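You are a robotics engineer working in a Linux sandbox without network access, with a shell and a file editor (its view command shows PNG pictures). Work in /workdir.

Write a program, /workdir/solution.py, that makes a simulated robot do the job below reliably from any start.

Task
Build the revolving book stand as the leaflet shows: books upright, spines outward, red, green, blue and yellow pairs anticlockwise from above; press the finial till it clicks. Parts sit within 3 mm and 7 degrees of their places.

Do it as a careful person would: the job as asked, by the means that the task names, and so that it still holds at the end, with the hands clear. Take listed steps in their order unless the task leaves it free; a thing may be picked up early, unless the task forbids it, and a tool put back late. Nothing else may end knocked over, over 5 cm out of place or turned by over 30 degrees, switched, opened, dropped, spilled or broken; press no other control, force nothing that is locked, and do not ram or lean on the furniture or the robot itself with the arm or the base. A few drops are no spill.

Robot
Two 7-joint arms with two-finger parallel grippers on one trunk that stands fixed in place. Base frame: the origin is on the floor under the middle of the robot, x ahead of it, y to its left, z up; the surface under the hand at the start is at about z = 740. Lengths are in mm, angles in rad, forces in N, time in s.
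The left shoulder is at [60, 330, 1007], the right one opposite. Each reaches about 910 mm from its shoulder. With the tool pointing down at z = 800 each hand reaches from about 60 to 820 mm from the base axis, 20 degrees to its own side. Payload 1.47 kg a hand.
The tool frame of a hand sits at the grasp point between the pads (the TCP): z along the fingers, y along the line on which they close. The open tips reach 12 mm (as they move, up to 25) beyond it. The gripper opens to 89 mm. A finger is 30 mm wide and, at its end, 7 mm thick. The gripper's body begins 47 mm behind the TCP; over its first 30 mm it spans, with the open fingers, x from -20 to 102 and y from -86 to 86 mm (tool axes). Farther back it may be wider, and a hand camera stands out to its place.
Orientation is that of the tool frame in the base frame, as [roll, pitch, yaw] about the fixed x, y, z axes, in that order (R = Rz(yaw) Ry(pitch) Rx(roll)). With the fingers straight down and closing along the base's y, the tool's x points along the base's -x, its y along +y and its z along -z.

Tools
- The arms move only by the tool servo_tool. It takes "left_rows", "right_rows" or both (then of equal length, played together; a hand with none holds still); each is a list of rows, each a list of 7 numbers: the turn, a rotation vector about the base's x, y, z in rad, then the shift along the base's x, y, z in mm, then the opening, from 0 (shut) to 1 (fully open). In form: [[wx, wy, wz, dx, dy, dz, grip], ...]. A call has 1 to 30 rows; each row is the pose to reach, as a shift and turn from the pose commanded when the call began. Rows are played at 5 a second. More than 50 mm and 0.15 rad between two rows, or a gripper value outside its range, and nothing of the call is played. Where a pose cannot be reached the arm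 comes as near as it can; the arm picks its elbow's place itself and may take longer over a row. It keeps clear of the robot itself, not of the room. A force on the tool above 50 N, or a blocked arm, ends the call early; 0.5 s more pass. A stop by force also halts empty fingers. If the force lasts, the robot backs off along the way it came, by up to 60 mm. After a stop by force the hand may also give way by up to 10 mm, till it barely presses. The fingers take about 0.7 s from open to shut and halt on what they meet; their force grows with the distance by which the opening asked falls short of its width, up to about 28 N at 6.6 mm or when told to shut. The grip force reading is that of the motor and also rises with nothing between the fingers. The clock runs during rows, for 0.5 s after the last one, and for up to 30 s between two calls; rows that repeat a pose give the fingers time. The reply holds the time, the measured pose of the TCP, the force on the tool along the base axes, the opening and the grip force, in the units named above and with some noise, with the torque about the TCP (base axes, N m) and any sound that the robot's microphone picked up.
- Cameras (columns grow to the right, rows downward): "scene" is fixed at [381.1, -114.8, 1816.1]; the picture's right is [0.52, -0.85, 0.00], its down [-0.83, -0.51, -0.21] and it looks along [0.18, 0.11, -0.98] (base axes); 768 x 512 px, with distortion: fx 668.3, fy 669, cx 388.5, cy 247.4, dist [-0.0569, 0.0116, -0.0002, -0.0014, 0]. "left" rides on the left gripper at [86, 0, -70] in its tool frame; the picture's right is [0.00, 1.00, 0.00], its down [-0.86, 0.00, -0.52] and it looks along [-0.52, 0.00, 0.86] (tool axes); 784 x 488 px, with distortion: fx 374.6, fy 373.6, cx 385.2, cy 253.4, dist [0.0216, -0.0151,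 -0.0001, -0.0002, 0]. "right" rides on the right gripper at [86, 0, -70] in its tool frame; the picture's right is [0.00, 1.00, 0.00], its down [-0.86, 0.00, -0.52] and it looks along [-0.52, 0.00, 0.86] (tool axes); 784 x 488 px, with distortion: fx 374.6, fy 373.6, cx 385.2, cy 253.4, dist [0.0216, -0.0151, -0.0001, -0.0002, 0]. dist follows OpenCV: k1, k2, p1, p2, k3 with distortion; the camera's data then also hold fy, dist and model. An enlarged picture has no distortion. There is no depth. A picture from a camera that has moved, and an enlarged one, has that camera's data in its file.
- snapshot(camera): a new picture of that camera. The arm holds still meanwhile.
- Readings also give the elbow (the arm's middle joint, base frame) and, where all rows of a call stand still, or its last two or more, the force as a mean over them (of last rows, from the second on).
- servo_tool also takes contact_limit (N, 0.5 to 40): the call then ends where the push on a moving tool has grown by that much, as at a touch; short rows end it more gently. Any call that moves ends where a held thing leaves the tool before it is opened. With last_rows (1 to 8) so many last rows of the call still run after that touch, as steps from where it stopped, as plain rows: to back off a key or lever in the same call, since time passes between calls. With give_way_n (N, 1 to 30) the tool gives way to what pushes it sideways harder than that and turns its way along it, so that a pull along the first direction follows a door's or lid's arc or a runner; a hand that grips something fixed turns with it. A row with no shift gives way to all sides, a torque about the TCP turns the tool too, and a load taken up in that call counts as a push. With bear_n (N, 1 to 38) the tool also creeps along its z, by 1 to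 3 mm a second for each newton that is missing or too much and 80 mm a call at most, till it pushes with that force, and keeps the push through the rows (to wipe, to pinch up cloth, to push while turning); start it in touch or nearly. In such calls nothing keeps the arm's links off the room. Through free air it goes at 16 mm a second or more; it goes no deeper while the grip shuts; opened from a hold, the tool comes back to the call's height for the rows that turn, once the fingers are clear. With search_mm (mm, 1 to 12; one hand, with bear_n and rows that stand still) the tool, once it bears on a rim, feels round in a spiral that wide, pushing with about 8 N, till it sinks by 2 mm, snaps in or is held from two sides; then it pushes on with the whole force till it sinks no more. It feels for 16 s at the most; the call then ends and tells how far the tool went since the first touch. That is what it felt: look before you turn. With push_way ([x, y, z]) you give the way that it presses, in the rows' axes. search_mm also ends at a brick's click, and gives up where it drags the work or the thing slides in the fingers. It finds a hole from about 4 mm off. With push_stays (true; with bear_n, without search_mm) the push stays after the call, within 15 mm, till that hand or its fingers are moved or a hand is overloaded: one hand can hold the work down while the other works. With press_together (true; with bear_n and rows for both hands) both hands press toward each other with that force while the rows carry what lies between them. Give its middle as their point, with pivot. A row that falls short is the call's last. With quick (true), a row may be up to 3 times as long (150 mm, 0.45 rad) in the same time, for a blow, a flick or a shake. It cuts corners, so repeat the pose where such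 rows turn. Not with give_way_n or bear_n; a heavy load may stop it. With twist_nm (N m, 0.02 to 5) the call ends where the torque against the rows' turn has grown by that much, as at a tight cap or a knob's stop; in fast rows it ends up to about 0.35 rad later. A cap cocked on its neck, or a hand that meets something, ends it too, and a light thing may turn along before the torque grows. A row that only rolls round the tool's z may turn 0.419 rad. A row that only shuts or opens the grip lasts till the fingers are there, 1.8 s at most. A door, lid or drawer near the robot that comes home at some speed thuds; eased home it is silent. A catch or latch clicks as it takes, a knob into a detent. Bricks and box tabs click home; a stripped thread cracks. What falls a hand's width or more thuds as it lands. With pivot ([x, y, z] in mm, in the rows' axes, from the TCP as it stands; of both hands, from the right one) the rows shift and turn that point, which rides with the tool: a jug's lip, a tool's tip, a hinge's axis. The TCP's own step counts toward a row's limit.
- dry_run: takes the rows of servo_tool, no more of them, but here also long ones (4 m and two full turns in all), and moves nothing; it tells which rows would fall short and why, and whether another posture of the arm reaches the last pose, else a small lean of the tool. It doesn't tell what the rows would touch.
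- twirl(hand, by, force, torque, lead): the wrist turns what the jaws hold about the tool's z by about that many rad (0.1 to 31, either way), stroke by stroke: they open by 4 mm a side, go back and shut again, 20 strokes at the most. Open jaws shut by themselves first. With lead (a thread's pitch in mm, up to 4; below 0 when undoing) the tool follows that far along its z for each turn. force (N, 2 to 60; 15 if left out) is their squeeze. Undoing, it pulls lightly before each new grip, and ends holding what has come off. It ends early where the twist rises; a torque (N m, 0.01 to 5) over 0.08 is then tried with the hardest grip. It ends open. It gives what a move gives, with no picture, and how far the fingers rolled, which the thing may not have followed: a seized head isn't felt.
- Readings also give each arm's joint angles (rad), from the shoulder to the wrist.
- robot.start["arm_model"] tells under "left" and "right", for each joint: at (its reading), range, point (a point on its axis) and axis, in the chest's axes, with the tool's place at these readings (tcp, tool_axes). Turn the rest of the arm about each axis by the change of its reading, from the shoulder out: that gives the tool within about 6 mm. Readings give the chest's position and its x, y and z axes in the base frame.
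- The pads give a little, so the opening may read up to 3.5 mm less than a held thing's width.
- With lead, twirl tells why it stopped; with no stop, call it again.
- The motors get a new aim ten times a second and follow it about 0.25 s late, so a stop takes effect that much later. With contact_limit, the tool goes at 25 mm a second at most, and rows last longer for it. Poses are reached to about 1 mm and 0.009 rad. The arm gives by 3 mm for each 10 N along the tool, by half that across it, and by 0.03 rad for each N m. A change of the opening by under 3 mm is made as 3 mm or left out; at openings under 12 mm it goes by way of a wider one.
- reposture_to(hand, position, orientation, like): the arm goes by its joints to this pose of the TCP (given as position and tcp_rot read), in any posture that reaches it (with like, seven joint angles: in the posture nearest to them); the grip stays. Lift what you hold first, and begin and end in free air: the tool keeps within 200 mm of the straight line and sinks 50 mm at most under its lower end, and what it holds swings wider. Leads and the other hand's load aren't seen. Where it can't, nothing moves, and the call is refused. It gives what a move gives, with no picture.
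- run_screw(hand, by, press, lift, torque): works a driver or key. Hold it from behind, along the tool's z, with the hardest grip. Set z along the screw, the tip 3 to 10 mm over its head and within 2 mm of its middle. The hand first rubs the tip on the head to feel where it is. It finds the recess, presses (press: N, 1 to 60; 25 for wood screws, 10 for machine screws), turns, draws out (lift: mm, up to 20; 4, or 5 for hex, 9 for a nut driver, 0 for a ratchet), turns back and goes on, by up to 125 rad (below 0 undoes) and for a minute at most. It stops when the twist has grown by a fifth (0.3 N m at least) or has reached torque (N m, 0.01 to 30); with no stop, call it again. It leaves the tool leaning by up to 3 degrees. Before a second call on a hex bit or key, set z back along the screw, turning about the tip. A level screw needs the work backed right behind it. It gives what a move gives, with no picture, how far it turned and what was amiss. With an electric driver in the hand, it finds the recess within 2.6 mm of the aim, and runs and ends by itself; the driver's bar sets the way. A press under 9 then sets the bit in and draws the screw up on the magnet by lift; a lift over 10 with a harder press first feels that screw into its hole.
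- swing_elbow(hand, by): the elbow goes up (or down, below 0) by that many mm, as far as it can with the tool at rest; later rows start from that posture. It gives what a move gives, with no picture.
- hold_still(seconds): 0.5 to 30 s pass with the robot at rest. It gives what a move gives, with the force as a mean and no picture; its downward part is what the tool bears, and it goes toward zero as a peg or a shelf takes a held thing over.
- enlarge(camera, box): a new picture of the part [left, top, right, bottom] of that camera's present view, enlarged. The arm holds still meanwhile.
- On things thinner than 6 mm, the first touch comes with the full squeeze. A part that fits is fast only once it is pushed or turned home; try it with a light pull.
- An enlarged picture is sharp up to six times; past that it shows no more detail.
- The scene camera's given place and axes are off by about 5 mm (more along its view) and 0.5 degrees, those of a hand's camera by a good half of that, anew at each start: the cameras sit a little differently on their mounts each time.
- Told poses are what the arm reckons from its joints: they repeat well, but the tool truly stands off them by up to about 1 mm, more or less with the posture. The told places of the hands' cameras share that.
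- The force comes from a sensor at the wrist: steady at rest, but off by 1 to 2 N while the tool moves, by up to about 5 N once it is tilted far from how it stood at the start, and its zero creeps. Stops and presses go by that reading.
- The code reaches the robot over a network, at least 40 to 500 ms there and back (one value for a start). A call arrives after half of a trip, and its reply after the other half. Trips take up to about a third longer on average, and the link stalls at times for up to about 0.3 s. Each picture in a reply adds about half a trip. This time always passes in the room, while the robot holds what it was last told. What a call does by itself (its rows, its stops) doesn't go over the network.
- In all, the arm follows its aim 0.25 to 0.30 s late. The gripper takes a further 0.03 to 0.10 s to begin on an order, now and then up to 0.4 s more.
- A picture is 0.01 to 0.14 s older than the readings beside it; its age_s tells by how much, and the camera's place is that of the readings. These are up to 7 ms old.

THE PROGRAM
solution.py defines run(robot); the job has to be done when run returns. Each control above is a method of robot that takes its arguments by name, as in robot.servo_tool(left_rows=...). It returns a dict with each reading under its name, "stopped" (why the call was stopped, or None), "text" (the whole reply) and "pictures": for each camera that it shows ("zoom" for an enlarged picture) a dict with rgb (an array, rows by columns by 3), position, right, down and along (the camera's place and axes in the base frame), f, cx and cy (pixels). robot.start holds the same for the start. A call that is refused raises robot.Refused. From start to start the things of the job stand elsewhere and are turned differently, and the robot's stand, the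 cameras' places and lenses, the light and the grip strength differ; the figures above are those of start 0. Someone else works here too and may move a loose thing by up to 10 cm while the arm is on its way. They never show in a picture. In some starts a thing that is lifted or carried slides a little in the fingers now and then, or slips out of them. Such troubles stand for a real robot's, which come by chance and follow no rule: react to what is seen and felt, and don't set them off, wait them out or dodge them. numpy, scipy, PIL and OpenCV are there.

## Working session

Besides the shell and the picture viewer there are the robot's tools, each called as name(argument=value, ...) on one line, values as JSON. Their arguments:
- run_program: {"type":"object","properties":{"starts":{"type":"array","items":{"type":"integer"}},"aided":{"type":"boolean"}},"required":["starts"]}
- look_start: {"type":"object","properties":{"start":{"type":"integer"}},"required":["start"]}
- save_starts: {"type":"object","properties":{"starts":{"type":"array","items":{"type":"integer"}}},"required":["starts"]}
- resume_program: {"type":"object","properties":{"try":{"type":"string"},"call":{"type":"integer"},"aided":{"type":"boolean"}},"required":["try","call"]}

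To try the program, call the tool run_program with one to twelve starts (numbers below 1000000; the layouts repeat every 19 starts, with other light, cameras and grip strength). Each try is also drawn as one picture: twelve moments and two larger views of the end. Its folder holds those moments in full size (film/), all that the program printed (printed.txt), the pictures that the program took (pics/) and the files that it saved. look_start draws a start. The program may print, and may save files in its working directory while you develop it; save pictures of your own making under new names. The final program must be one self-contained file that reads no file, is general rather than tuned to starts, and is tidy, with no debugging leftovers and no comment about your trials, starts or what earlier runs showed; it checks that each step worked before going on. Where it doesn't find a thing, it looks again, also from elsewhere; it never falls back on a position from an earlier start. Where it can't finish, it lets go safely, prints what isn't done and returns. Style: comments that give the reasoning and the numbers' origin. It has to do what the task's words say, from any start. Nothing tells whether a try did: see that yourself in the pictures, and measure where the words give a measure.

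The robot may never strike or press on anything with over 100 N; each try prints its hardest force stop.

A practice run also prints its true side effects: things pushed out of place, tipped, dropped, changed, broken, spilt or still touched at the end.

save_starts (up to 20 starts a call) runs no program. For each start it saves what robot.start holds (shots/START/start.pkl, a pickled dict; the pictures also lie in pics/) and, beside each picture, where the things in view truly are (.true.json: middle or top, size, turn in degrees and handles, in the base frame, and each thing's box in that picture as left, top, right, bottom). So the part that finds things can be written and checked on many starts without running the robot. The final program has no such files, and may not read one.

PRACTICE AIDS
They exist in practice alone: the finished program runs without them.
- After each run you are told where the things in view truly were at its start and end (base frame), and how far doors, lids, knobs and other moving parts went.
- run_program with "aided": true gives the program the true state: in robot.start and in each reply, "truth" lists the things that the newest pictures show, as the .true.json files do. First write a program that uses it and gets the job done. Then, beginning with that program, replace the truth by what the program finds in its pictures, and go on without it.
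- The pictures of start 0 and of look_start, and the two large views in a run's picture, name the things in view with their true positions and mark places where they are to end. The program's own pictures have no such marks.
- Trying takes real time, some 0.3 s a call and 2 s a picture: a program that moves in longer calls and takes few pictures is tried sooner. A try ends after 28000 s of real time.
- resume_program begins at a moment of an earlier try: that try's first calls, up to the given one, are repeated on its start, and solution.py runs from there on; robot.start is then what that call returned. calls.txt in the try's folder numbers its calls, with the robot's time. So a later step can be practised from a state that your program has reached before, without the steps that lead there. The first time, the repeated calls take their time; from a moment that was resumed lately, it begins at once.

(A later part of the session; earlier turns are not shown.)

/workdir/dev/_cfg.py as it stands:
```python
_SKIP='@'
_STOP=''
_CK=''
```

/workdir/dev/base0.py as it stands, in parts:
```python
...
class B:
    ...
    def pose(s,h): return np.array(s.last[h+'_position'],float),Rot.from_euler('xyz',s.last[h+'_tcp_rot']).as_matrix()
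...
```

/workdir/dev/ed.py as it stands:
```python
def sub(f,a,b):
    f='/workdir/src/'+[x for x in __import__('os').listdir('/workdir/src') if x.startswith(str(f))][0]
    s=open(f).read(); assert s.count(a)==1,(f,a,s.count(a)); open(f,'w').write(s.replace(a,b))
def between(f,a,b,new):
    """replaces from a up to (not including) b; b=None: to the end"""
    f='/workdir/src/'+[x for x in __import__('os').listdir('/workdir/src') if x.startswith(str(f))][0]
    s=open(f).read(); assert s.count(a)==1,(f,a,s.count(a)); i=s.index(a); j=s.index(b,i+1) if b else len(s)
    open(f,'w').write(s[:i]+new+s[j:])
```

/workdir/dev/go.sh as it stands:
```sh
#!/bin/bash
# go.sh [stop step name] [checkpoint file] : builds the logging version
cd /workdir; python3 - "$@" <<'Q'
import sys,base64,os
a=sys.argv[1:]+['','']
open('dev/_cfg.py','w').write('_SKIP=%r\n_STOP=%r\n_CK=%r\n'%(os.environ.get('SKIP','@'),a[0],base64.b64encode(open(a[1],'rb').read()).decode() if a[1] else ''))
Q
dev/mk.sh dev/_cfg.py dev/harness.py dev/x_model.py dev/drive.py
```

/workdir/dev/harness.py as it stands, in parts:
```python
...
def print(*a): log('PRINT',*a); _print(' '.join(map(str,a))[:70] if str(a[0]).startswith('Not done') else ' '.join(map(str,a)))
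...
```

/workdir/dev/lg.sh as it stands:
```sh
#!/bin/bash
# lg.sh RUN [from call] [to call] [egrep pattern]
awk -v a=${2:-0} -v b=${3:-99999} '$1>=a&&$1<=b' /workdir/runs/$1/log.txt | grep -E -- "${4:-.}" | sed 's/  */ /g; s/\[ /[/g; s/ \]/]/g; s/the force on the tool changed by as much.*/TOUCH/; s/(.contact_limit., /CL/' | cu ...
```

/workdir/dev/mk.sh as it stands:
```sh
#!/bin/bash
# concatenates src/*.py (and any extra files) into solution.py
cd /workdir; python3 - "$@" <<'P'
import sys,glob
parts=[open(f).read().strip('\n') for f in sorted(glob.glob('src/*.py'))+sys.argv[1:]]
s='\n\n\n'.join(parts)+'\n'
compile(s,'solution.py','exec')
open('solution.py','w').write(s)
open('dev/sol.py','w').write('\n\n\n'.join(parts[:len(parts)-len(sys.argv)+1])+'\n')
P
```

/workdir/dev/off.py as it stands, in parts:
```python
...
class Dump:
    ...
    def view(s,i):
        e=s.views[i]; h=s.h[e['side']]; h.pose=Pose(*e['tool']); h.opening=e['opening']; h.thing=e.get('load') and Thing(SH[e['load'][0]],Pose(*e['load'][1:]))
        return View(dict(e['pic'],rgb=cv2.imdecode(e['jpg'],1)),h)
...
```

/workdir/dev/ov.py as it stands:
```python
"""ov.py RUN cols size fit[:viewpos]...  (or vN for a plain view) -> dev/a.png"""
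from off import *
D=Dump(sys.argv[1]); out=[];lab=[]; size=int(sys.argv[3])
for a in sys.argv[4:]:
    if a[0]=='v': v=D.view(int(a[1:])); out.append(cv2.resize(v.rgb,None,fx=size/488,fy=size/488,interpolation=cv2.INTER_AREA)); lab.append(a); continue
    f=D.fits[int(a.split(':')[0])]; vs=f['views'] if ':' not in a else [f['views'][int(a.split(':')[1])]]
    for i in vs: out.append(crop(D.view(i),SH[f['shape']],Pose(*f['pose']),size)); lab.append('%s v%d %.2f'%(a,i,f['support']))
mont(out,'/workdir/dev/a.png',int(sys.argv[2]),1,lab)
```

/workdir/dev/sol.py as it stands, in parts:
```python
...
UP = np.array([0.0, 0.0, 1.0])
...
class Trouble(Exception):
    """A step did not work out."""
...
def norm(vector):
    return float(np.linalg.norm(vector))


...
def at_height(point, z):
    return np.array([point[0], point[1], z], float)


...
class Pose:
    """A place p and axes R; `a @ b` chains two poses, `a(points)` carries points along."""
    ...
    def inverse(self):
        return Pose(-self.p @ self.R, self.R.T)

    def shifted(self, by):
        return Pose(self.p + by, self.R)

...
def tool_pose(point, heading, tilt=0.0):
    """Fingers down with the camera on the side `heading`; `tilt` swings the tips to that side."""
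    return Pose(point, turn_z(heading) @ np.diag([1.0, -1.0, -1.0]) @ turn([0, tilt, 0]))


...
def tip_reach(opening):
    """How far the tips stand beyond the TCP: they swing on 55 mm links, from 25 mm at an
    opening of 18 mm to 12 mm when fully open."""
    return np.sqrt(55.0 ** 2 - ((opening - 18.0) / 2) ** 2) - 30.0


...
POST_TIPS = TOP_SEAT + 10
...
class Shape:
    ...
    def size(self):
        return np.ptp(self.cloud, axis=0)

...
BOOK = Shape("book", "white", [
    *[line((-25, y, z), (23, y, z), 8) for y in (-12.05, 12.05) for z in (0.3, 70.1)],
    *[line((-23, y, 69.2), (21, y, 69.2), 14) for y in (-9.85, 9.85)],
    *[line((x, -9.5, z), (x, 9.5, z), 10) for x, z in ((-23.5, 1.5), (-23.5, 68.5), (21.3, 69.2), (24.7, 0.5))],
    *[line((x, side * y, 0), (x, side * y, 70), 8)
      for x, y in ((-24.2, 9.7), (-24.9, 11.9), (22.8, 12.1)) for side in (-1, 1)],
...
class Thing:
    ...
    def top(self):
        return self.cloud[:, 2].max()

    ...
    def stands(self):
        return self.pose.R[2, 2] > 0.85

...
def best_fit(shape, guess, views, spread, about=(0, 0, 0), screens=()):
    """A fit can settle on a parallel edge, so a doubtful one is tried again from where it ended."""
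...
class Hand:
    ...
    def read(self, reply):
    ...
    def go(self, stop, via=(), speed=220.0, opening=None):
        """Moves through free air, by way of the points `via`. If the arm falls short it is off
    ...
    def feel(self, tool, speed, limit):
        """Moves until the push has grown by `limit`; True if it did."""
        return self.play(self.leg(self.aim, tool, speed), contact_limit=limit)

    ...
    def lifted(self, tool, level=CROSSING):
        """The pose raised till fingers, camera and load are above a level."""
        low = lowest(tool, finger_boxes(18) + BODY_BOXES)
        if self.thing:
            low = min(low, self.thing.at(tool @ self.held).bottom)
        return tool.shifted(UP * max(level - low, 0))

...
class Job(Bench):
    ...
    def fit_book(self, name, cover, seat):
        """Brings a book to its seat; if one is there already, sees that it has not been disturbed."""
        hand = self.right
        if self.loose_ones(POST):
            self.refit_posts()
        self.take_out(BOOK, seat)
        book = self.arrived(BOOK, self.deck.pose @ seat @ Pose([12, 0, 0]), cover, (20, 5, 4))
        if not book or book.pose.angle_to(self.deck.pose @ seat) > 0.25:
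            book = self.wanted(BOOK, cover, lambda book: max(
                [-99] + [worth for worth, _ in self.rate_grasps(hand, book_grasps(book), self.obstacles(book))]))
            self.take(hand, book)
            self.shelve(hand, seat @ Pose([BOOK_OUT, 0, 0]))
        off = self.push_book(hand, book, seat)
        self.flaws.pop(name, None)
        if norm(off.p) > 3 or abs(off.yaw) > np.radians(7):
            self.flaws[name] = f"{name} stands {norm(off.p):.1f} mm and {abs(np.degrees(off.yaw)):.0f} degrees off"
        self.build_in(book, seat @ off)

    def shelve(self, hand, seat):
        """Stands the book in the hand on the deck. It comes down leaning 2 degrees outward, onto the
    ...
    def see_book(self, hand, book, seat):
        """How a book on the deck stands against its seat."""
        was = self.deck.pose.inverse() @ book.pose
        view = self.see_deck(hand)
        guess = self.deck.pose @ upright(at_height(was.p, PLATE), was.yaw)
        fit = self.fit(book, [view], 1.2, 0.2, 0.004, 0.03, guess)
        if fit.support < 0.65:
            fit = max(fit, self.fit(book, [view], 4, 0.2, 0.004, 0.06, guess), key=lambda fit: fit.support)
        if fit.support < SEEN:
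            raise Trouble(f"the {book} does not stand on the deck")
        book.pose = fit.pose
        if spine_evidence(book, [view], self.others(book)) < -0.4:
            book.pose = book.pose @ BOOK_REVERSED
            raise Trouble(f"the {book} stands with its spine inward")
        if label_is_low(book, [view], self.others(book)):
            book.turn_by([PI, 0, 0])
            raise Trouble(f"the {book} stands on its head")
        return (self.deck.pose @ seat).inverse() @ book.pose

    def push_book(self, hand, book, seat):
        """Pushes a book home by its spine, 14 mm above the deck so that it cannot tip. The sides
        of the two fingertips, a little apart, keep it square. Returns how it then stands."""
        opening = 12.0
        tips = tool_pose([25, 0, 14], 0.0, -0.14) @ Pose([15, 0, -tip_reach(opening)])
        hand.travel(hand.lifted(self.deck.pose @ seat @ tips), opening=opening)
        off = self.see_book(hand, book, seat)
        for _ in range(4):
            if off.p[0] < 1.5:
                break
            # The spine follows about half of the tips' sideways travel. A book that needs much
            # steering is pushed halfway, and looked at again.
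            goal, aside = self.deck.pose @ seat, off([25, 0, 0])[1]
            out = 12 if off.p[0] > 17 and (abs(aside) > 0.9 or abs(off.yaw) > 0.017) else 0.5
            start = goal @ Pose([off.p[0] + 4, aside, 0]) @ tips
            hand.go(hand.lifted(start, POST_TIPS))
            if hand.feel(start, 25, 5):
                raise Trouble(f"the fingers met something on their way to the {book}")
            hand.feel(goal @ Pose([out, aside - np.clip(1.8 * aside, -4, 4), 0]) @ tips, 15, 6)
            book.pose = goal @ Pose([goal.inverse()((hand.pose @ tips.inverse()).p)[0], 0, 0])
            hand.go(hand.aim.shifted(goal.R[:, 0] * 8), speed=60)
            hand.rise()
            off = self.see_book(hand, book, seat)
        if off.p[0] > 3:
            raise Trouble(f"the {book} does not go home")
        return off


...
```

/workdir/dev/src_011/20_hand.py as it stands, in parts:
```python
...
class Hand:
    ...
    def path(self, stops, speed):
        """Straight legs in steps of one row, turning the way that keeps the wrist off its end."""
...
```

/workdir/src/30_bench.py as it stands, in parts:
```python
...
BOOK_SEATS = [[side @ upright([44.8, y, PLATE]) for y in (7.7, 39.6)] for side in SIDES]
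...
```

View /workdir/dev/a.png

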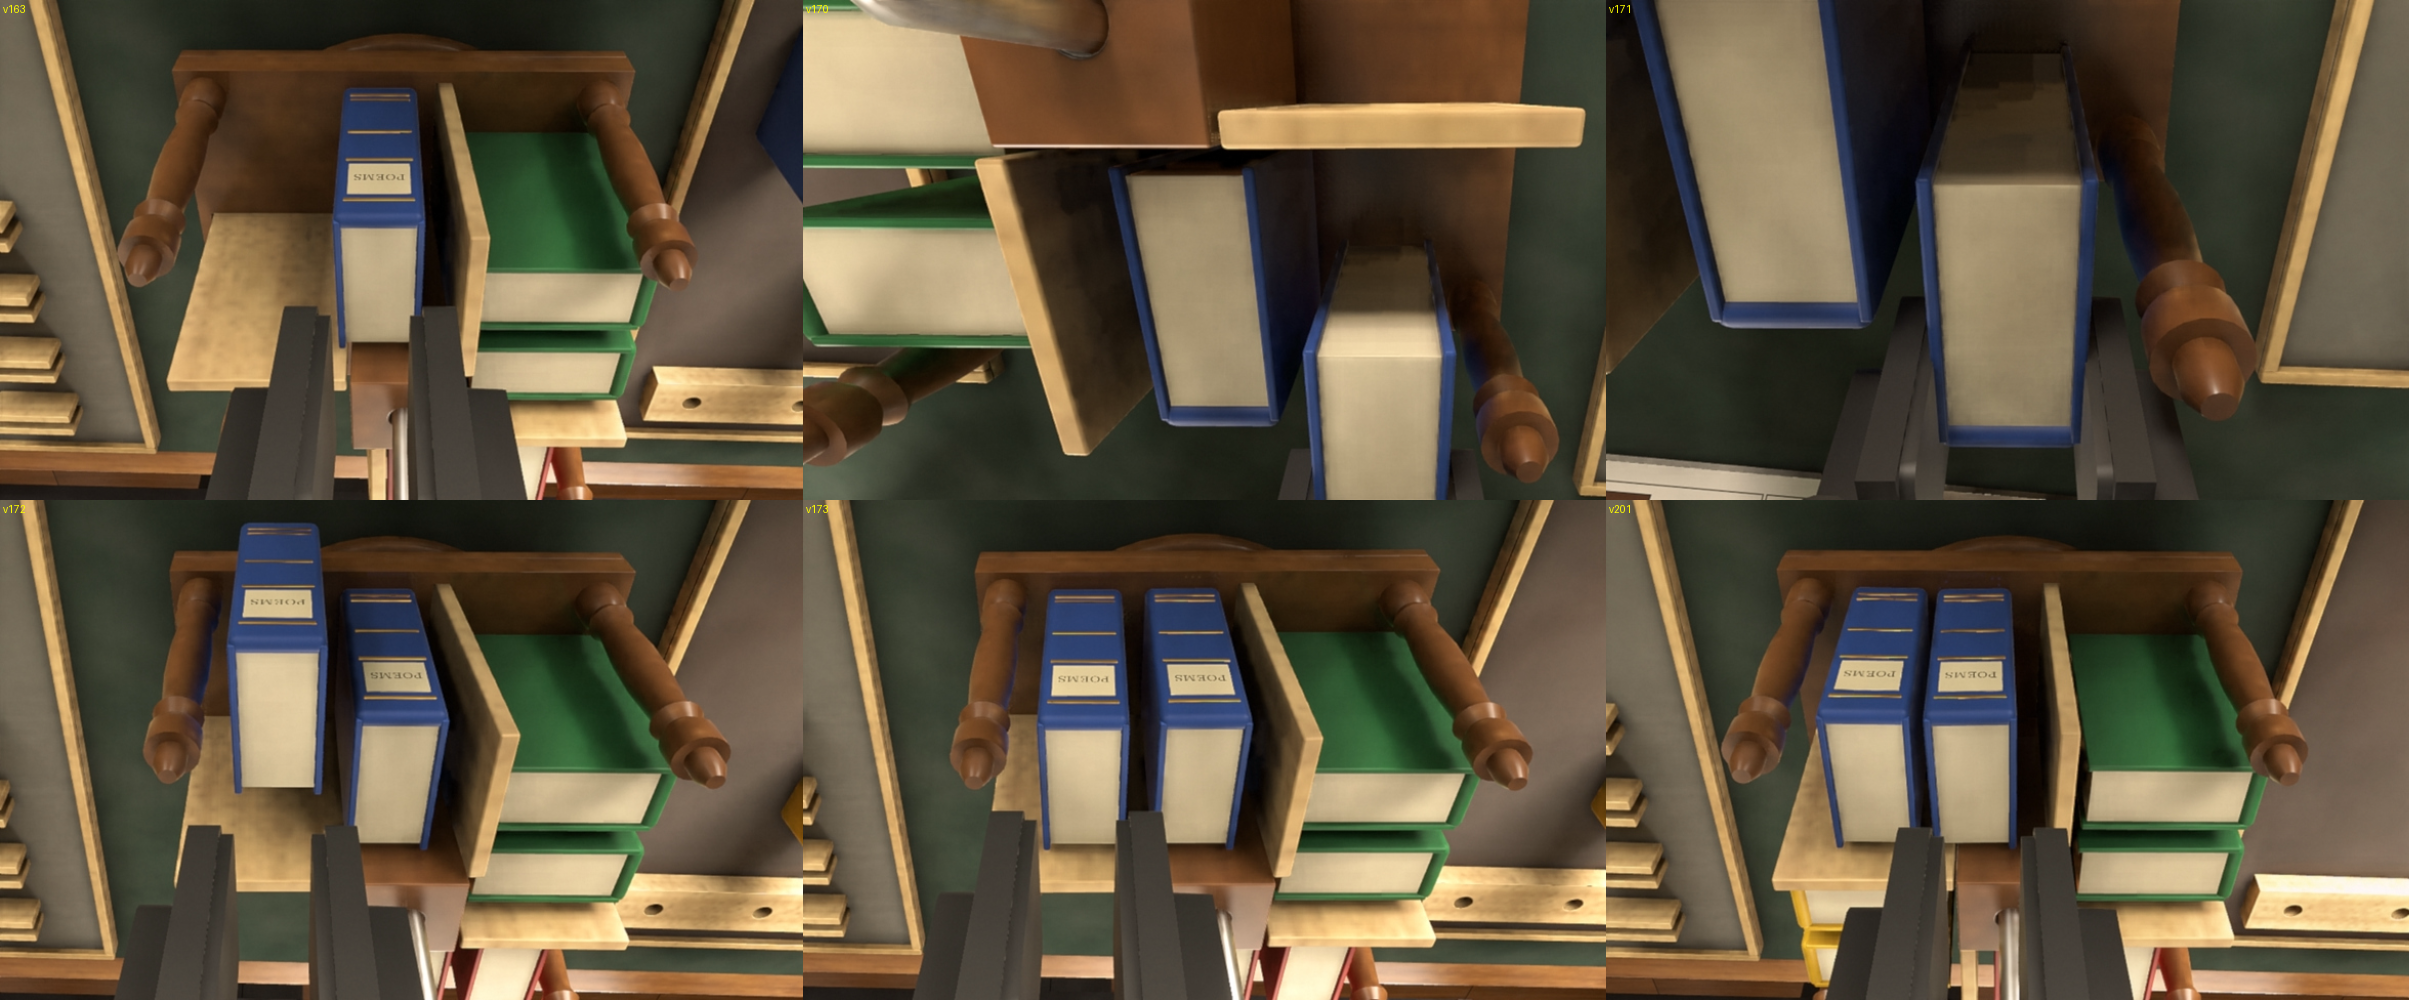

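```bash
cd /workdir && cat > dev/shift.py <<'E'
import glob,re,sys,numpy as np
rows=[]
for d in sorted(glob.glob('runs/0[2-9]*_start*')):
    try: L=open(d+'/log.txt').read().splitlines()
    except: continue
    step=None; last={}; first={}; trouble=0
    for l in L:
        if ' STEP ' in l: step=l.split(' STEP ')[1]
        elif 'PRINT' in l and step and 'book' in step: trouble=1
        elif 'SEE_BOOK' in l:
            v=np.array(re.search(r'\[(.*?)\]',l).group(1).split()[:2]+[l.split('yaw')[1].split()[0]],float)
            last[step]=v; first.setdefault(step,v)
    for s in last:
        if 'checking '+s in first: rows.append((np.linalg.norm((first['checking '+s]-last[s])[:2]),d[5:],s,last[s],first['checking '+s],'trouble'*trouble))
print(len(rows),np.histogram([r[0] for r in rows],[0,.3,.6,1,1.5,2,3,99])[0])
for r in sorted(rows,key=lambda r:-r[0])[:12]: print(round(r[0],1),*r[1:])
E
python3 dev/shift.py; cat > dev/t2.py <<'E'
import sys; sys.path.insert(0,'dev')
from off import *
D=Dump('055_start207')
for k in (496,509,516,523,525,538,545,552,554,556,561,563,565,567):
    f=D.fits[k]; deck=Pose(*f['pose']); vs=[D.view(i) for i in f['views']]
    seat=deck@BOOK_SEATS[0][0]
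    r=[best_fit(BOOK,seat@Pose([0,y,0]),vs,np.array([.5,.8,.2,.004,.004,.02]),BOOK.middle) for y in (0,1.5,3.2)]
    print(f['views'],[(round(x.support,2),round((seat.inverse()@x.pose).p[1],1)) for x in r])
E
python3 dev/t2.py | sed 's/np.float64//g'
```

```text
1088 [833 225  27   1   0   1   1]
3.5 055_start207 blue book 1 [-0.08 -0.26  0.15] [-0.48  3.26  1.27] 
2.6 022_start70 green book 2 [-0.05  0.31 -0.12] [-2.53 -0.33 -0.2 ] trouble
1.4 020_start51 blue book 1 [-0.18 -0.4  -0.07] [0.28 0.94 0.16] 
1.0 055_start207 green book 1 [0.01 0.15 0.01] [ 0.98  0.02 -0.11] 
1.0 031_start116 green book 2 [-0.4  -0.19 -0.52] [-1.36 -0.02  0.61] trouble
0.9 052_start177 green book 2 [ 0.71  0.4  -0.71] [-0.13  0.63 -0.84] trouble
0.8 052_start174 yellow book 2 [-0.69  0.08  0.05] [-0.59  0.91  0.07] 
0.8 031_start122 red book 1 [-0.33 -0.06 -0.18] [-0.61 -0.82 -0.55] trouble
0.8 031_start117 yellow book 2 [-0.59 -0.24 -0.78] [-0.57  0.56 -0.73] trouble
0.7 038_start130 green book 1 [ 0.24 -1.41  0.31] [ 0.95 -1.63  0.29] 
0.7 027_start96 green book 1 [ 0.03 -0.39  0.48] [ 0.1  -1.13  0.05] 
0.7 020_start50 red book 1 [-0.64  0.01 -0.69] [-0.36 -0.64 -0.51] trouble
[173] [(0.82, (-0.2)), (0.82, (-0.2)), (0.82, (-0.1))]
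[178] [(0.41, (0.1)), (0.46, (0.2)), (0.43, (0.5))]
[180] [(0.04, (-0.0)), (0.04, (1.1)), (0.0, (3.2))]
[182] [(0.62, (0.1)), (0.59, (0.3)), (0.54, (0.6))]
[183] [(0.59, (-0.4)), (0.57, (-0.1)), (0.52, (1.1))]
[188] [(0.6, (-0.6)), (0.6, (-0.6)), (0.6, (-0.4))]
[190] [(0.37, (-0.7)), (0.37, (-0.6)), (0.35, (1.7))]
[192] [(0.54, (0.3)), (0.54, (0.5)), (0.54, (0.7))]
[193] [(0.5, (2.2)), (0.53, (2.5)), (0.54, (3.8))]
[194, 195, 196, 197] [(0.53, (3.2)), (0.53, (3.3)), (0.53, (3.4))]
[198] [(0.52, (2.4)), (0.51, (2.6)), (0.5, (3.8))]
[199] [(0.53, (2.4)), (0.52, (2.6)), (0.56, (4.0))]
[200] [(0.86, (3.6)), (0.85, (3.7)), (0.85, (3.7))]
[201] [(0.9, (3.2)), (0.86, (3.3)), (0.86, (3.3))]
```

```bash
cd /workdir && cat > dev/e1.py <<'E'
import sys; sys.path.insert(0,'dev')
from ed import *
sub(40,'''        off = self.push_book(hand, book, seat)
        self.flaws.pop''','''        off = self.push_book(hand, book, seat)
        for _ in range(3):
            # A little less than the task allows, for what the pictures may be off.
            if norm(off.p) > 2.3 or abs(off.yaw) > np.radians(5):
                self.draw_book(hand, book, seat)
                off = self.push_book(hand, book, seat)
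        self.flaws.pop''')
sub(40,'''    def push_book(self''','''    def draw_book(self, hand, book, seat):
        """Draws a book that stands awry 20 mm out again, with the shut fingertips on its top."""
        goal = self.deck.pose @ seat
        tips = goal @ tool_pose([-6, 0, BOOK.size[2] + tip_reach(0)], 0.0)
        hand.go(hand.lifted(tips, POST_TIPS), opening=0)
        if hand.feel(tips.shifted(UP * 4), 25, 4):
            raise Trouble(f"the fingers met something on their way to the {book}")
        hand.feel(tips.shifted(-UP * 4), 4, 1.5)
        hand.feel(hand.aim.shifted(goal.R[:, 0] * 20), 10, 6)
        book.pose = book.pose.shifted(at_height(hand.pose.p - tips.p, 0))

    def push_book(self''')
E
python3 dev/e1.py; dev/go.sh "checking green book 2" runs/055_start207/ck_748.pkl
```

```text
(no output)
```

resume_program(try="055_start207", call=748)

```text
start 207: the program ran to its end; ended at 1103 s after 47 calls; force stops 0; side effects: none; picture: runs/059_start207/film.png
truly, at the start (base frame, mm): weighted foot middle [490.0, -96.0, 818.0], turned -80.0 degrees; bearing ring middle [579.0, 103.0, 752.0], turned 172.0 degrees; lower deck middle [568.0, 243.0, 795.0], turned -90.0 degrees; top deck middle [402.0, 243.0, 759.0], turned -90.0 degrees; partition middle [355.0, 95.0, 792.0], turned -90.0 degrees; turned post middle [380.0, -241.0, 799.0], turned -90.0 degrees; miniature book middle [555.0, -296.0, 783.0], turned -87.0 degrees; miniature book middle [351.0, -483.0, 775.0], turned 37.0 degrees; partition middle [397.0, 95.0, 792.0], turned -90.0 degrees; turned post middle [380.0, -297.0, 799.0], turned -90.0 degrees; miniature book middle [421.0, -234.0, 783.0], turned 165.0 degrees; miniature book middle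 [652.0, -335.0, 775.0], turned 27.0 degrees; partition middle [439.0, 95.0, 792.0], turned -90.0 degrees; turned post middle [380.0, -353.0, 799.0], turned -90.0 degrees; miniature book middle [540.0, -482.0, 775.0], turned -34.0 degrees; miniature book middle [555.0, -238.0, 783.0], turned -92.0 degrees
truly, at the end (base frame, mm): weighted foot middle [497.0, -87.0, 818.0], turned -79.0 degrees; bearing ring middle [497.0, -87.0, 762.0], turned -177.0 degrees; lower deck middle [497.0, -87.0, 813.0], turned -87.0 degrees; top deck middle [402.0, 243.0, 759.0], turned -90.0 degrees; partition middle [509.0, -43.0, 815.0], turned 93.0 degrees; turned post middle [559.0, -19.0, 821.0], turned -42.0 degrees; miniature book middle [454.0, -128.0, 816.0], turned -87.0 degrees; miniature book middle [453.0, -96.0, 816.0], turned -87.0 degrees; partition middle [453.0, -76.0, 815.0], turned 3.0 degrees; turned post middle [429.0, -25.0, 821.0], turned 16.0 degrees; miniature book middle [538.0, -130.0, 816.0], turned 2.0 degrees; miniature book middle [507.0, -132.0, 816.0], turned 2.0 degrees; partition middle [541.0, -99.0, 815.0], turned 3.0 degrees; turned post middle [435.0, -155.0, 821.0], turned 115.0 degrees; miniature book middle [541.0, -74.0, 816.0], turned 94.0 degrees; miniature book middle [540.0, -46.0, 816.0], turned 92.0 degrees
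```

```bash
cd /workdir && W=150 dev/lg.sh 059_start207 0 9999 ' \. |SEE_BOOK|lower deck|PRINT' | head -60
```

```text
749 1030 . r ser 2 [1.3 -31.9 -0.1] -> [583.7, -75.6, 948.3] F [-0.3, -1.0, 0.2] o 12.00 j357 [-0.3 0.2 0.29 1.39] 
750 1030 fit#0 lower deck [0] s=0.73 [496.3 -86.98 765.52] yaw 2.58 lean [-0.21 0.2] step [-0.21 0.34 0.13] [-0.02 0.01 -0.04]
750 1030 SEE_BOOK [-0.47 3.2 -0.04] yaw 1.30 lean [0.23 0.]
751 1032 . r ser 3 [-49.7 -1.7 -51.8] -> [534.2, -77.3, 895.6] F [-0.1, -1.1, 0.3] o 0.00 j357 [-0.31 0.11 0.36 0.98] 
752 1033 . r ser 4 [0. 0. -17.1] CL4) -> [534.3, -76.8, 878.8] F [-0.3, -0.7, 0.4] o 0.00 j357 [-0.3 0.12 0.37 0.93] 
753 1035 . r ser 11 [0. 0. -8.] CL1.5) -> [534.7, -76.9, 875.7] F [-0.2, -0.9, 1.0] o 0.00 j357 [-0.3 0.12 0.37 0.92] {'stopped': "stopped in row 7 (r
754 1038 . r ser 11 [20. 0.9 0.1] CL6) -> [553.8, -76.3, 876.1] F [-0.2, -0.9, 0.2] o 0.00 j357 [-0.3 0.13 0.35 0.95] 
755 1039 . r ser 3 [0. 0. 70.3] -> [554.1, -76.9, 946.5] F [-0.6, -1.0, 0.2] o 0.00 j357 [-0.3 0.1 0.37 1.12] 
756 1041 . r ser 3 [29.6 1.2 1.7] -> [583.5, -75.2, 947.3] F [-0.2, -0.9, 0.1] o 12.00 j357 [-0.29 0.18 0.3 1.39] 
757 1041 fit#2 lower deck [1] s=0.77 [496.13 -87.09 765.53] yaw 2.66 lean [-0.15 0.19] step [-0.13 -0.11 0.01] [0.01 0.06 0.08]
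757 1041 SEE_BOOK [18.39 3.47 0.] yaw 1.28 lean [0.09 0.1]
758 1042 . r ser 3 [22.1 5.1 -49.9] -> [605.7, -69.9, 898.0] F [-0.3, -1.0, -0.3] o 12.00 j357 [-0.27 0.21 0.28 1.32] 
759 1046 . r ser 17 [-0. -0. -80.5] CL5) -> [605.9, -69.7, 817.5] F [0.1, -0.8, 0.0] o 12.00 j357 [-0.24 0.23 0.26 1.14] 
760 1048 . r ser 4 [-10.2 -4.5 -0.1] CL6) -> [595.9, -74.4, 817.7] F [-0.1, -0.5, 0.0] o 12.00 j357 [-0.25 0.22 0.26 1.11] 
761 1049 . r ser 2 [8. 0.4 0.] -> [603.7, -73.6, 817.2] F [-0.3, -0.9, -0.1] o 12.00 j357 [-0.24 0.22 0.26 1.13] 
762 1051 . r ser 4 [0. 0. 130.6] -> [603.9, -74.2, 947.4] F [-0.2, -1.0, -0.2] o 12.00 j357 [-0.28 0.2 0.27 1.44] 
763 1051 fit#5 lower deck [2] s=0.88 [496.3 -87.21 765.37] yaw 2.67 lean [-0.15 0.26] step [0.17 -0.07 -0.16] [-0.07 0.01 0.01]
763 1051 SEE_BOOK [-0.43 3.32 -0.03] yaw 1.10 lean [0.07 -0.05]
764 1052 . r ser 3 [-69.3 -3.1 -51.7] -> [533.8, -77.2, 896.1] F [-0.6, -0.6, 0.1] o 0.00 j357 [-0.3 0.1 0.37 0.97] 
765 1054 . r ser 4 [0.1 -0. -17.4] CL4) -> [534.9, -76.7, 878.9] F [-0.4, -1.0, 0.5] o 0.00 j357 [-0.29 0.11 0.37 0.93] 
766 1056 . r ser 11 [0. -0. -8.] CL1.5) -> [534.7, -76.6, 875.7] F [0.0, -0.8, 0.4] o 0.00 j357 [-0.29 0.11 0.36 0.93] {'stopped': "stopped in row 7 (
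767 1059 . r ser 11 [20. 0.9 0.] CL6) -> [555.0, -76.0, 875.7] F [-0.4, -1.1, 0.0] o 0.00 j357 [-0.29 0.13 0.34 0.95] 
768 1060 . r ser 3 [0. 0. 70.4] -> [554.5, -75.8, 946.3] F [-0.2, -0.9, -0.1] o 0.00 j357 [-0.29 0.09 0.36 1.13] 
769 1061 . r ser 3 [29.4 1. 1.8] -> [584.3, -74.9, 947.8] F [-0.5, -1.2, -0.2] o 12.00 j357 [-0.28 0.18 0.3 1.39] 
770 1061 fit#8 lower deck [3] s=0.82 [496.37 -87.06 765.63] yaw 2.61 lean [-0.19 0.22] step [0.04 0.12 0.26] [0.04 -0.04 -0.05]
770 1061 SEE_BOOK [18.6 3.39 0.05] yaw 1.48 lean [0.03 0.22]
771 1063 . r ser 3 [22.4 5.1 -50.] -> [606.4, -69.8, 897.5] F [-0.4, -1.0, -0.1] o 12.00 j357 [-0.26 0.2 0.28 1.31] 
772 1067 . r ser 17 [-0. -0.1 -80.3] CL5) -> [606.4, -70.0, 817.2] F [-0.1, -0.9, 0.0] o 12.00 j357 [-0.23 0.22 0.26 1.13] 
773 1069 . r ser 4 [-10.4 -4.4 -0.1] CL6) -> [596.0, -74.6, 817.9] F [-0.4, -1.1, -0.2] o 12.00 j357 [-0.24 0.22 0.26 1.11] 
774 1070 . r ser 2 [8. 0.4 0.] -> [603.4, -74.0, 817.7] F [-0.3, -0.8, 0.0] o 12.00 j357 [-0.23 0.22 0.26 1.12] 
775 1071 . r ser 4 [0. 0. 130.4] -> [603.9, -74.4, 948.7] F [0.0, -0.9, -0.1] o 12.00 j357 [-0.28 0.2 0.28 1.43] 
776 1071 fit#11 lower deck [4] s=0.87 [496.16 -86.75 765.25] yaw 2.63 lean [-0.14 0.21] step [-0.15 0.31 -0.38] [0.01 0.05 0.01]
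776 1071 SEE_BOOK [-0.38 3.09 -0.01] yaw 1.51 lean [0.14 0.1]
777 1073 . r ser 3 [-69.5 -2.7 -51.9] -> [534.0, -76.7, 896.2] F [-0.1, -0.8, -0.2] o 0.00 j357 [-0.29 0.1 0.38 0.97] 
778 1075 . r ser 4 [0. -0. -17.6] CL4) -> [534.7, -77.0, 877.9] F [0.1, -1.0, -0.1] o 0.00 j357 [-0.28 0.11 0.37 0.93] 
779 1077 . r ser 10 [0. -0. -8.] CL1.5) -> [534.3, -76.8, 875.5] F [-0.5, -1.1, 0.6] o 0.00 j357 [-0.28 0.11 0.37 0.92] {'stopped': "stopped in row 7 
780 1079 . r ser 10 [20. 0.9 0.] CL6) -> [554.3, -76.1, 876.0] F [-0.4, -0.7, -0.1] o 0.00 j357 [-0.28 0.13 0.35 0.95] 
781 1081 . r ser 3 [0. 0. 70.6] -> [554.2, -76.6, 946.8] F [-0.4, -1.2, -0.7] o 0.00 j357 [-0.28 0.09 0.37 1.12] 
782 1082 . r ser 3 [29.4 1.2 1.7] -> [583.9, -74.4, 947.8] F [0.0, -0.9, -0.1] o 12.00 j357 [-0.26 0.18 0.3 1.39] 
783 1082 fit#14 lower deck [5] s=0.77 [496.35 -87.07 765.57] yaw 2.63 lean [-0.18 0.2] step [0.14 -0.34 0.32] [0. -0.04 0.]
783 1082 SEE_BOOK [18.63 3.56 0.03] yaw 1.58 lean [0.06 0.08]
784 1084 . r ser 3 [22.6 4.9 -50.] -> [606.4, -69.8, 897.4] F [0.1, -0.8, -0.4] o 12.00 j357 [-0.25 0.2 0.28 1.32] 
785 1088 . r ser 17 [-0. -0. -80.4] CL5) -> [606.1, -69.7, 816.9] F [-0.2, -0.9, 0.0] o 12.00 j357 [-0.23 0.21 0.26 1.14] 
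786 1090 . r ser 4 [-10.5 -4.5 0.] CL6) -> [596.0, -74.3, 817.5] F [-0.1, -1.1, 0.0] o 12.00 j357 [-0.23 0.21 0.26 1.11] 
787 1091 . r ser 2 [8. 0.4 0.] -> [604.1, -73.7, 817.6] F [-0.2, -0.8, -0.4] o 12.00 j357 [-0.23 0.21 0.26 1.13] 
788 1092 . r ser 4 [0. 0. 130.4] -> [604.0, -74.1, 948.1] F [-0.4, -1.0, -0.2] o 12.00 j357 [-0.27 0.19 0.28 1.44] 
789 1092 fit#17 lower deck [6] s=0.80 [496.27 -86.99 765.41] yaw 2.66 lean [-0.12 0.24] step [-0.02 0.11 -0.16] [-0.03 0.06 0.03]
789 1092 SEE_BOOK [11.06 3.11 0.04] yaw 2.31 lean [-0.02 0.24]
790 1094 . r ser 3 [-5.2 3.8 -50.] -> [598.3, -70.4, 897.4] F [-0.4, -0.6, -0.2] o 12.00 j357 [-0.25 0.2 0.28 1.31] 
791 1098 . r ser 17 [0.1 0. -80.7] CL5) -> [598.4, -69.8, 816.8] F [-0.3, -0.7, 0.3] o 12.00 j357 [-0.23 0.22 0.27 1.12] 
792 1100 . r ser 6 [-14.4 -4.7 0.] CL6) -> [584.7, -74.4, 817.2] F [-0.2, -0.9, -0.3] o 12.00 j357 [-0.23 0.21 0.27 1.09] 
793 1101 . r ser 2 [8. 0.4 0.] -> [592.2, -74.0, 817.2] F [-0.1, -0.9, -0.2] o 12.00 j357 [-0.23 0.21 0.26 1.11] 
794 1103 . r ser 4 [0. 0. 130.8] -> [592.4, -74.2, 948.9] F [-0.3, -1.1, -0.3] o 12.00 j357 [-0.24 0.17 0.3 1.41] 
795 1103 fit#20 lower deck [7] s=0.79 [496.04 -87.01 765.55] yaw 2.67 lean [-0.07 0.23] step [-0.19 -0.01 0.14] [0.01 0.05 0.]
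795 1103 SEE_BOOK [-0.26 3.26 -0.04] yaw 1.14 lean [0.14 -0.02]
```

```bash
cd /workdir && W=150 dev/lg.sh 059_start207 0 9999 'fit#.* book' | head -60;  python3 dev/ov.py 059_start207 4 380 v0 v1 v2 v3 v4 v5 v6 v7
```

```text
750 1030 fit#1 book [0] s=0.84 [540.04 -74.04 780.6] yaw 3.88 lean [0.02 0.22] step [-0.24 3.46 -0.04] [-0. 0.23 1.15]
757 1041 fit#3 book [1] s=0.47 [558.7 -72.95 780.65] yaw 3.94 lean [-0.07 0.3] step [-0.58 0.37 0.] [-0.1 0.09 -0.02]
757 1041 fit#4 book [1] s=0.47 [558.68 -72.94 780.65] yaw 3.98 lean [-0.06 0.3] step [-0.6 0.38 -0.] [-0.1 0.1 0.02]
763 1051 fit#6 book [2] s=0.55 [551.39 -73.52 780.46] yaw 4.40 lean [-0.19 0.36] step [-1.43 3.41 0.01] [-0.11 -0.04 1.74]
763 1051 fit#7 book [2] s=0.94 [540.07 -74.07 780.4] yaw 3.77 lean [-0.07 0.22] step [-12.7 3.29 -0.03] [0.05 0.07 1.1]
770 1061 fit#9 book [3] s=0.49 [559.14 -73.03 780.83] yaw 4.09 lean [-0.17 0.44] step [-1.57 -0.03 0.05] [-0.22 0.03 0.38]
770 1061 fit#10 book [3] s=0.46 [559.07 -72.8 780.8] yaw 3.91 lean [-0.13 0.24] step [-1.61 0.08 0.02] [-0.01 0.06 0.2]
776 1071 fit#12 book [4] s=0.58 [551.29 -73.26 780.37] yaw 4.83 lean [-0.17 0.41] step [-1.33 3.31 0.03] [-0.2 -0.02 2.21]
776 1071 fit#13 book [4] s=0.85 [540. -73.88 780.3] yaw 4.14 lean [-0.01 0.32] step [-12.53 3.15 -0.01] [-0.1 0.14 1.51]
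783 1082 fit#15 book [5] s=0.49 [559.15 -72.85 780.75] yaw 4.21 lean [-0.13 0.28] step [-0.95 0.69 0.03] [-0.07 0.06 0.07]
783 1082 fit#16 book [5] s=0.48 [559.11 -72.84 780.73] yaw 4.20 lean [-0.11 0.27] step [-0.97 0.7 0.01] [-0.06 0.08 0.06]
789 1092 fit#18 book [6] s=0.58 [551.54 -73.54 780.51] yaw 4.97 lean [-0.16 0.47] step [-1.15 3.25 0.04] [-0.24 -0.02 2.31]
789 1092 fit#19 book [6] s=0.58 [551.48 -73.52 780.49] yaw 4.98 lean [-0.13 0.46] step [-1.19 3.26 0.01] [-0.22 0. 2.32]
795 1103 fit#21 book [7] s=0.85 [540. -73.93 780.51] yaw 3.81 lean [0.07 0.21] step [-0.99 3.24 -0.04] [0.03 0.14 1.14]
```

View /workdir/dev/a.png

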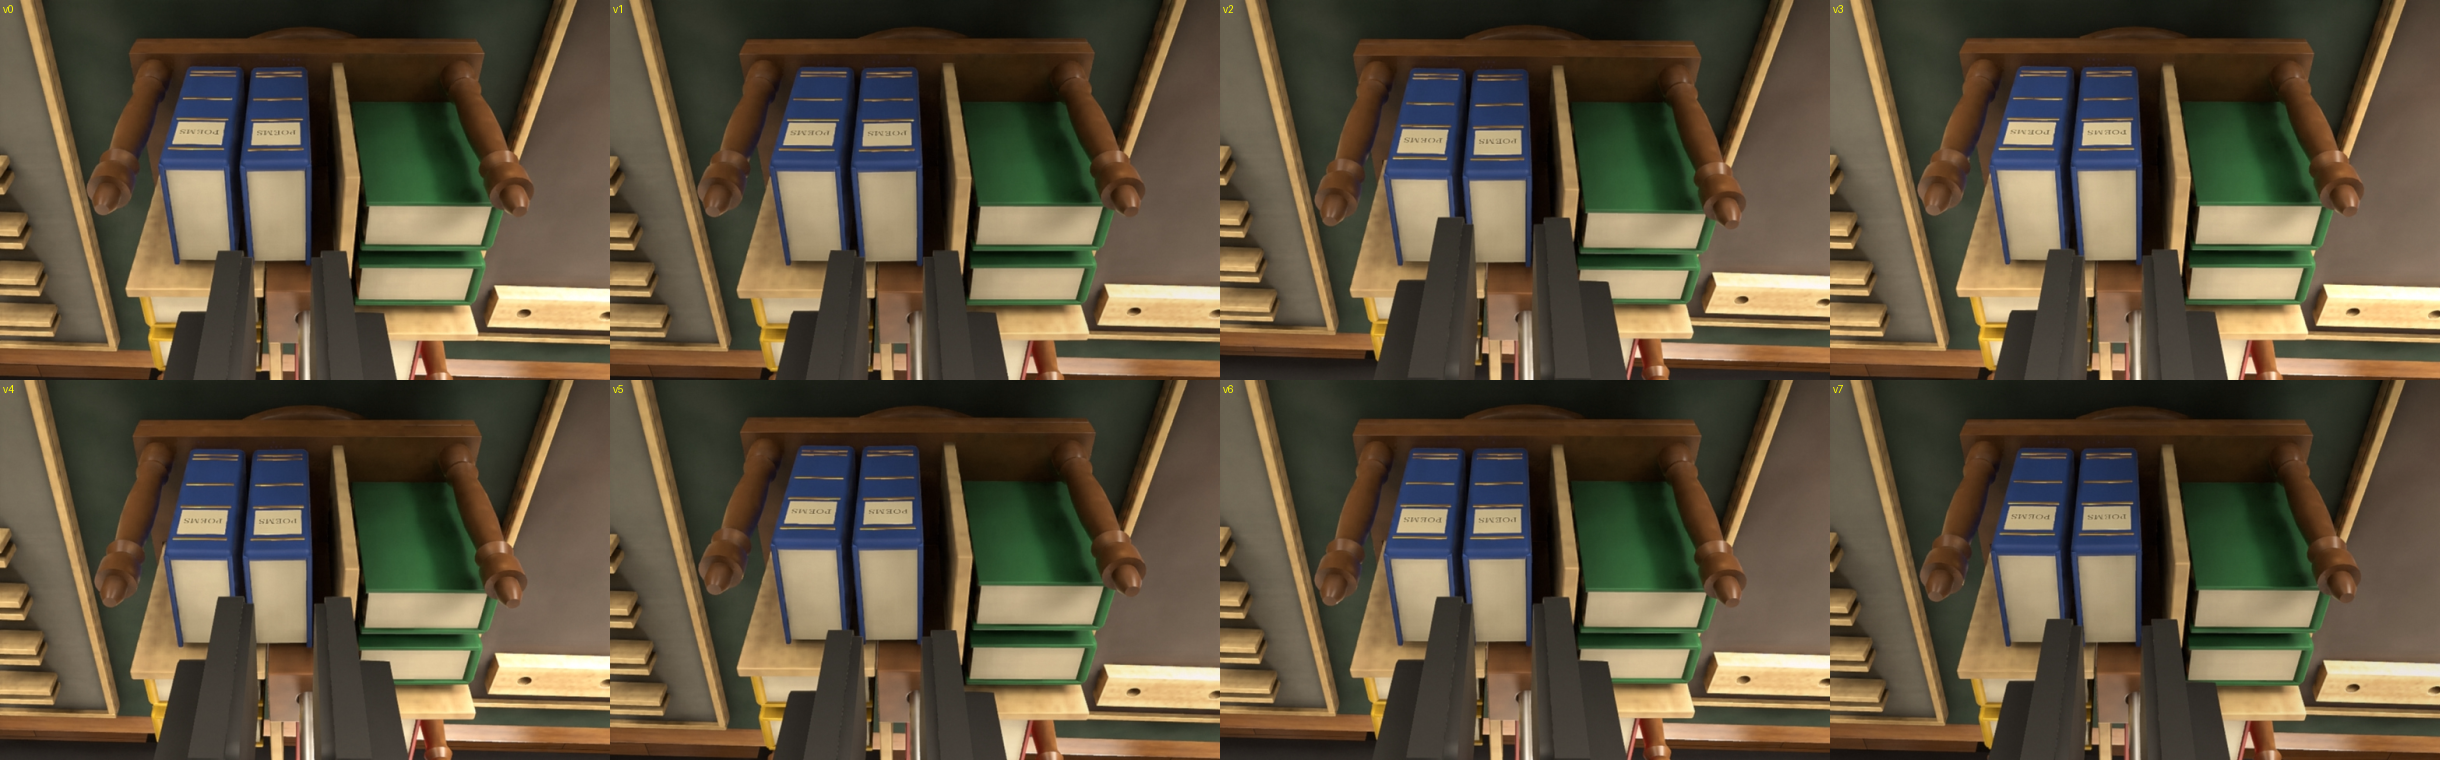

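```bash
cd /workdir && python3 - <<'E'
import glob,re,numpy as np
S=[]
for d in sorted(glob.glob('runs/0[3-5]*_start*')):
    if d[5:8]=='059': continue
    try: L=open(d+'/log.txt').read().splitlines()
    except: continue
    for i,l in enumerate(L):
        if 'SEE_BOOK' in l:
            s=[float(re.search(r's=([\d.]+)',x).group(1)) for x in L[i-2:i] if 'fit#' in x and ' book ' in x]
            S.append((max(s),d[5:],l.split()[0],l.split('SEE_BOOK')[1][:28]))
print(len(S),np.histogram([s[0] for s in S],[0,.5,.55,.6,.65,.7,.75,.8,1.01])[0]); print(*sorted(S)[:8],sep='\n')
E
```

```text
2393 [   0    0    0    2    4    0   29 2358]
(0.6, '052_start176', '774', ' [-1.33  0.11  0.27] yaw 0.2')
(0.61, '052_start176', '768', ' [21.1   0.38  0.09] yaw 0.6')
(0.66, '040_start141', '691', ' [23.61  0.86  0.07] yaw -0.')
(0.66, '040_start141', '697', ' [-1.23 -0.4   0.09] yaw -0.')
(0.66, '052_start176', '785', ' [-1.25  0.18  0.18] yaw 0.0')
(0.68, '040_start141', '749', ' [-1.27 -0.58  0.1 ] yaw -0.')
(0.75, '052_start176', '732', ' [22.71  0.01  0.3 ] yaw 0.3')
(0.75, '055_start202', '742', ' [ 0.28 -0.8   0.19] yaw -0.')
```

```bash
cd /workdir && cat > dev/e1.py <<'E'
import sys; sys.path.insert(0,'dev')
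from ed import *
sub(40,'''        if fit.support < 0.65:
            fit = max(fit, self.fit(book, [view], 4, 0.2, 0.004, 0.06, guess), key=lambda fit: fit.support)
''','''        if fit.support < 0.75:
            # Half of its edges run lengthwise, and fit however deep the book stands.
            guesses = [self.deck.pose @ seat @ Pose([out, 0, 0]) for out in range(0, 31, 5)]
            fit = max(fit, *(self.fit(book, [view], 3, 0.2, 0.004, 0.06, guess) for guess in guesses),
                      key=lambda fit: fit.support)
''')
sub(40,'''        hand.feel(tips.shifted(-UP * 4), 4, 1.5)
''','''        hand.feel(tips.shifted(-UP * 4), 4, 1.5)
        hand.go(hand.aim.shifted(-UP), speed=5)    # 3 N, by the arm's give
''')
E
python3 dev/e1.py; dev/go.sh "checking green book 2" runs/055_start207/ck_748.pkl
```

```text
(no output)
```

resume_program(try="055_start207", call=748)

```text
start 207: the program ran to its end; ended at 1093 s after 42 calls; force stops 0; side effects: none; picture: runs/060_start207/film.png
truly, at the start (base frame, mm): weighted foot middle [490.0, -96.0, 818.0], turned -80.0 degrees; bearing ring middle [579.0, 103.0, 752.0], turned 172.0 degrees; lower deck middle [568.0, 243.0, 795.0], turned -90.0 degrees; top deck middle [402.0, 243.0, 759.0], turned -90.0 degrees; partition middle [355.0, 95.0, 792.0], turned -90.0 degrees; turned post middle [380.0, -241.0, 799.0], turned -90.0 degrees; miniature book middle [555.0, -296.0, 783.0], turned -87.0 degrees; miniature book middle [351.0, -483.0, 775.0], turned 37.0 degrees; partition middle [397.0, 95.0, 792.0], turned -90.0 degrees; turned post middle [380.0, -297.0, 799.0], turned -90.0 degrees; miniature book middle [421.0, -234.0, 783.0], turned 165.0 degrees; miniature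 book middle [652.0, -335.0, 775.0], turned 27.0 degrees; partition middle [439.0, 95.0, 792.0], turned -90.0 degrees; turned post middle [380.0, -353.0, 799.0], turned -90.0 degrees; miniature book middle [540.0, -482.0, 775.0], turned -34.0 degrees; miniature book middle [555.0, -238.0, 783.0], turned -92.0 degrees
truly, at the end (base frame, mm): weighted foot middle [497.0, -87.0, 818.0], turned -80.0 degrees; lower deck middle [497.0, -87.0, 813.0], turned -88.0 degrees; top deck middle [402.0, 243.0, 759.0], turned -90.0 degrees; partition middle [509.0, -43.0, 815.0], turned 92.0 degrees; turned post middle [559.0, -20.0, 821.0], turned -42.0 degrees; miniature book middle [454.0, -128.0, 816.0], turned -88.0 degrees; miniature book middle [453.0, -96.0, 816.0], turned -88.0 degrees; partition middle [453.0, -75.0, 815.0], turned 2.0 degrees; turned post middle [429.0, -25.0, 821.0], turned 15.0 degrees; miniature book middle [538.0, -131.0, 816.0], turned 2.0 degrees; miniature book middle [506.0, -132.0, 816.0], turned 2.0 degrees; partition middle [541.0, -99.0, 815.0], turned 2.0 degrees; turned post middle [435.0, -154.0, 821.0], turned 114.0 degrees; miniature book middle [541.0, -76.0, 816.0], turned 92.0 degrees; miniature book middle [540.0, -46.0, 816.0], turned 91.0 degrees; partition middle [485.0, -132.0, 815.0], turned -88.0 degrees
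```

```bash
cd /workdir && W=130 dev/lg.sh 060_start207 0 9999 'CL[16]|ser [12] |SEE_BOOK|PRINT|fit#.*deck' | head -50; python3 dev/ov.py 060_start207 4 380 v0 v1 v2 v3
```

```text
749 1030 . r ser 2 [1.3 -31.9 -0.1] -> [583.9, -75.3, 948.2] F [-0.2, -1.0, 0.2] o 12.00 j357 [-0.3 0.2 0.29 1.39] 
750 1030 fit#0 lower deck [0] s=0.81 [496.38 -87.06 765.46] yaw 2.68 lean [-0.22 0.24] step [-0.14 0.3 0.06] [-0.06 -0. 0.05]
750 1030 SEE_BOOK [-0.46 3.18 -0.06] yaw 1.22 lean [0.25 -0.]
757 1041 . r ser 2 [29.5 1.1 1.7] -> [583.7, -75.4, 947.6] F [0.0, -0.9, 0.2] o 12.00 j357 [-0.29 0.18 0.29 1.38] 
758 1041 fit#2 lower deck [1] s=0.77 [496.33 -86.95 765.53] yaw 2.44 lean [-0.19 0.24] step [-0.02 0.11 0.08] [0.01 0.03 -0.24]
758 1041 SEE_BOOK [17.16 3.45 -0.] yaw 1.46 lean [0.31 -0.06]
762 1050 . r ser 2 [8. 0.3 0.] -> [603.6, -74.3, 817.5] F [-0.3, -0.8, 0.1] o 12.00 j357 [-0.24 0.23 0.25 1.13] 
764 1051 fit#4 lower deck [2] s=0.88 [495.99 -87.12 765.44] yaw 2.50 lean [-0.15 0.24] step [-0.32 -0.15 -0.09] [-0.01 0.04 0.06]
764 1051 SEE_BOOK [10.54 3.27 -0.] yaw 0.33 lean [-0.14 -0.06]
768 1060 . r ser 2 [8. 0.3 0.] -> [592.1, -75.5, 817.3] F [-0.6, -0.8, -0.1] o 12.00 j357 [-0.25 0.23 0.26 1.1] 
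770 1061 fit#6 lower deck [3] s=0.79 [496.07 -86.89 765.56] yaw 2.53 lean [-0.12 0.26] step [0.12 0.24 0.12] [-0.02 0.04 0.03]
770 1061 SEE_BOOK [-0.8 2.25 -0.03] yaw 0.30 lean [0.11 -0.08]
778 1073 fit#8 lower deck [4] s=0.70 [496.3 -87.08 765.64] yaw 2.25 lean [-0.11 0.22] step [0.23 -0.24 0.08] [0.04 0.01 -0.29]
778 1073 SEE_BOOK [17.14 2.45 -0.] yaw 0.70 lean [0.21 -0.07]
782 1081 . r ser 2 [8. 0.3 0.] -> [603.6, -75.7, 817.3] F [-0.7, -1.2, -0.1] o 12.00 j357 [-0.24 0.22 0.26 1.13] 
784 1083 fit#10 lower deck [5] s=0.84 [496.27 -86.94 765.26] yaw 2.26 lean [-0.05 0.24] step [0.02 0.16 -0.37] [-0.02 0.06 0.02]
784 1083 SEE_BOOK [10.91 1.86 0.02] yaw 0.44 lean [0.23 -0.06]
788 1091 . r ser 2 [8. 0.3 0.] -> [592.8, -77.1, 816.9] F [-0.2, -1.0, -0.4] o 12.00 j357 [-0.24 0.22 0.26 1.1] 
790 1093 fit#12 lower deck [6] s=0.81 [496.01 -87. 765.54] yaw 2.31 lean [-0.05 0.23] step [-0.25 -0.06 0.28] [0.01 0.01 0.05]
790 1093 SEE_BOOK [0.1 1.15 0.03] yaw 0.30 lean [0.13 -0.07]
```

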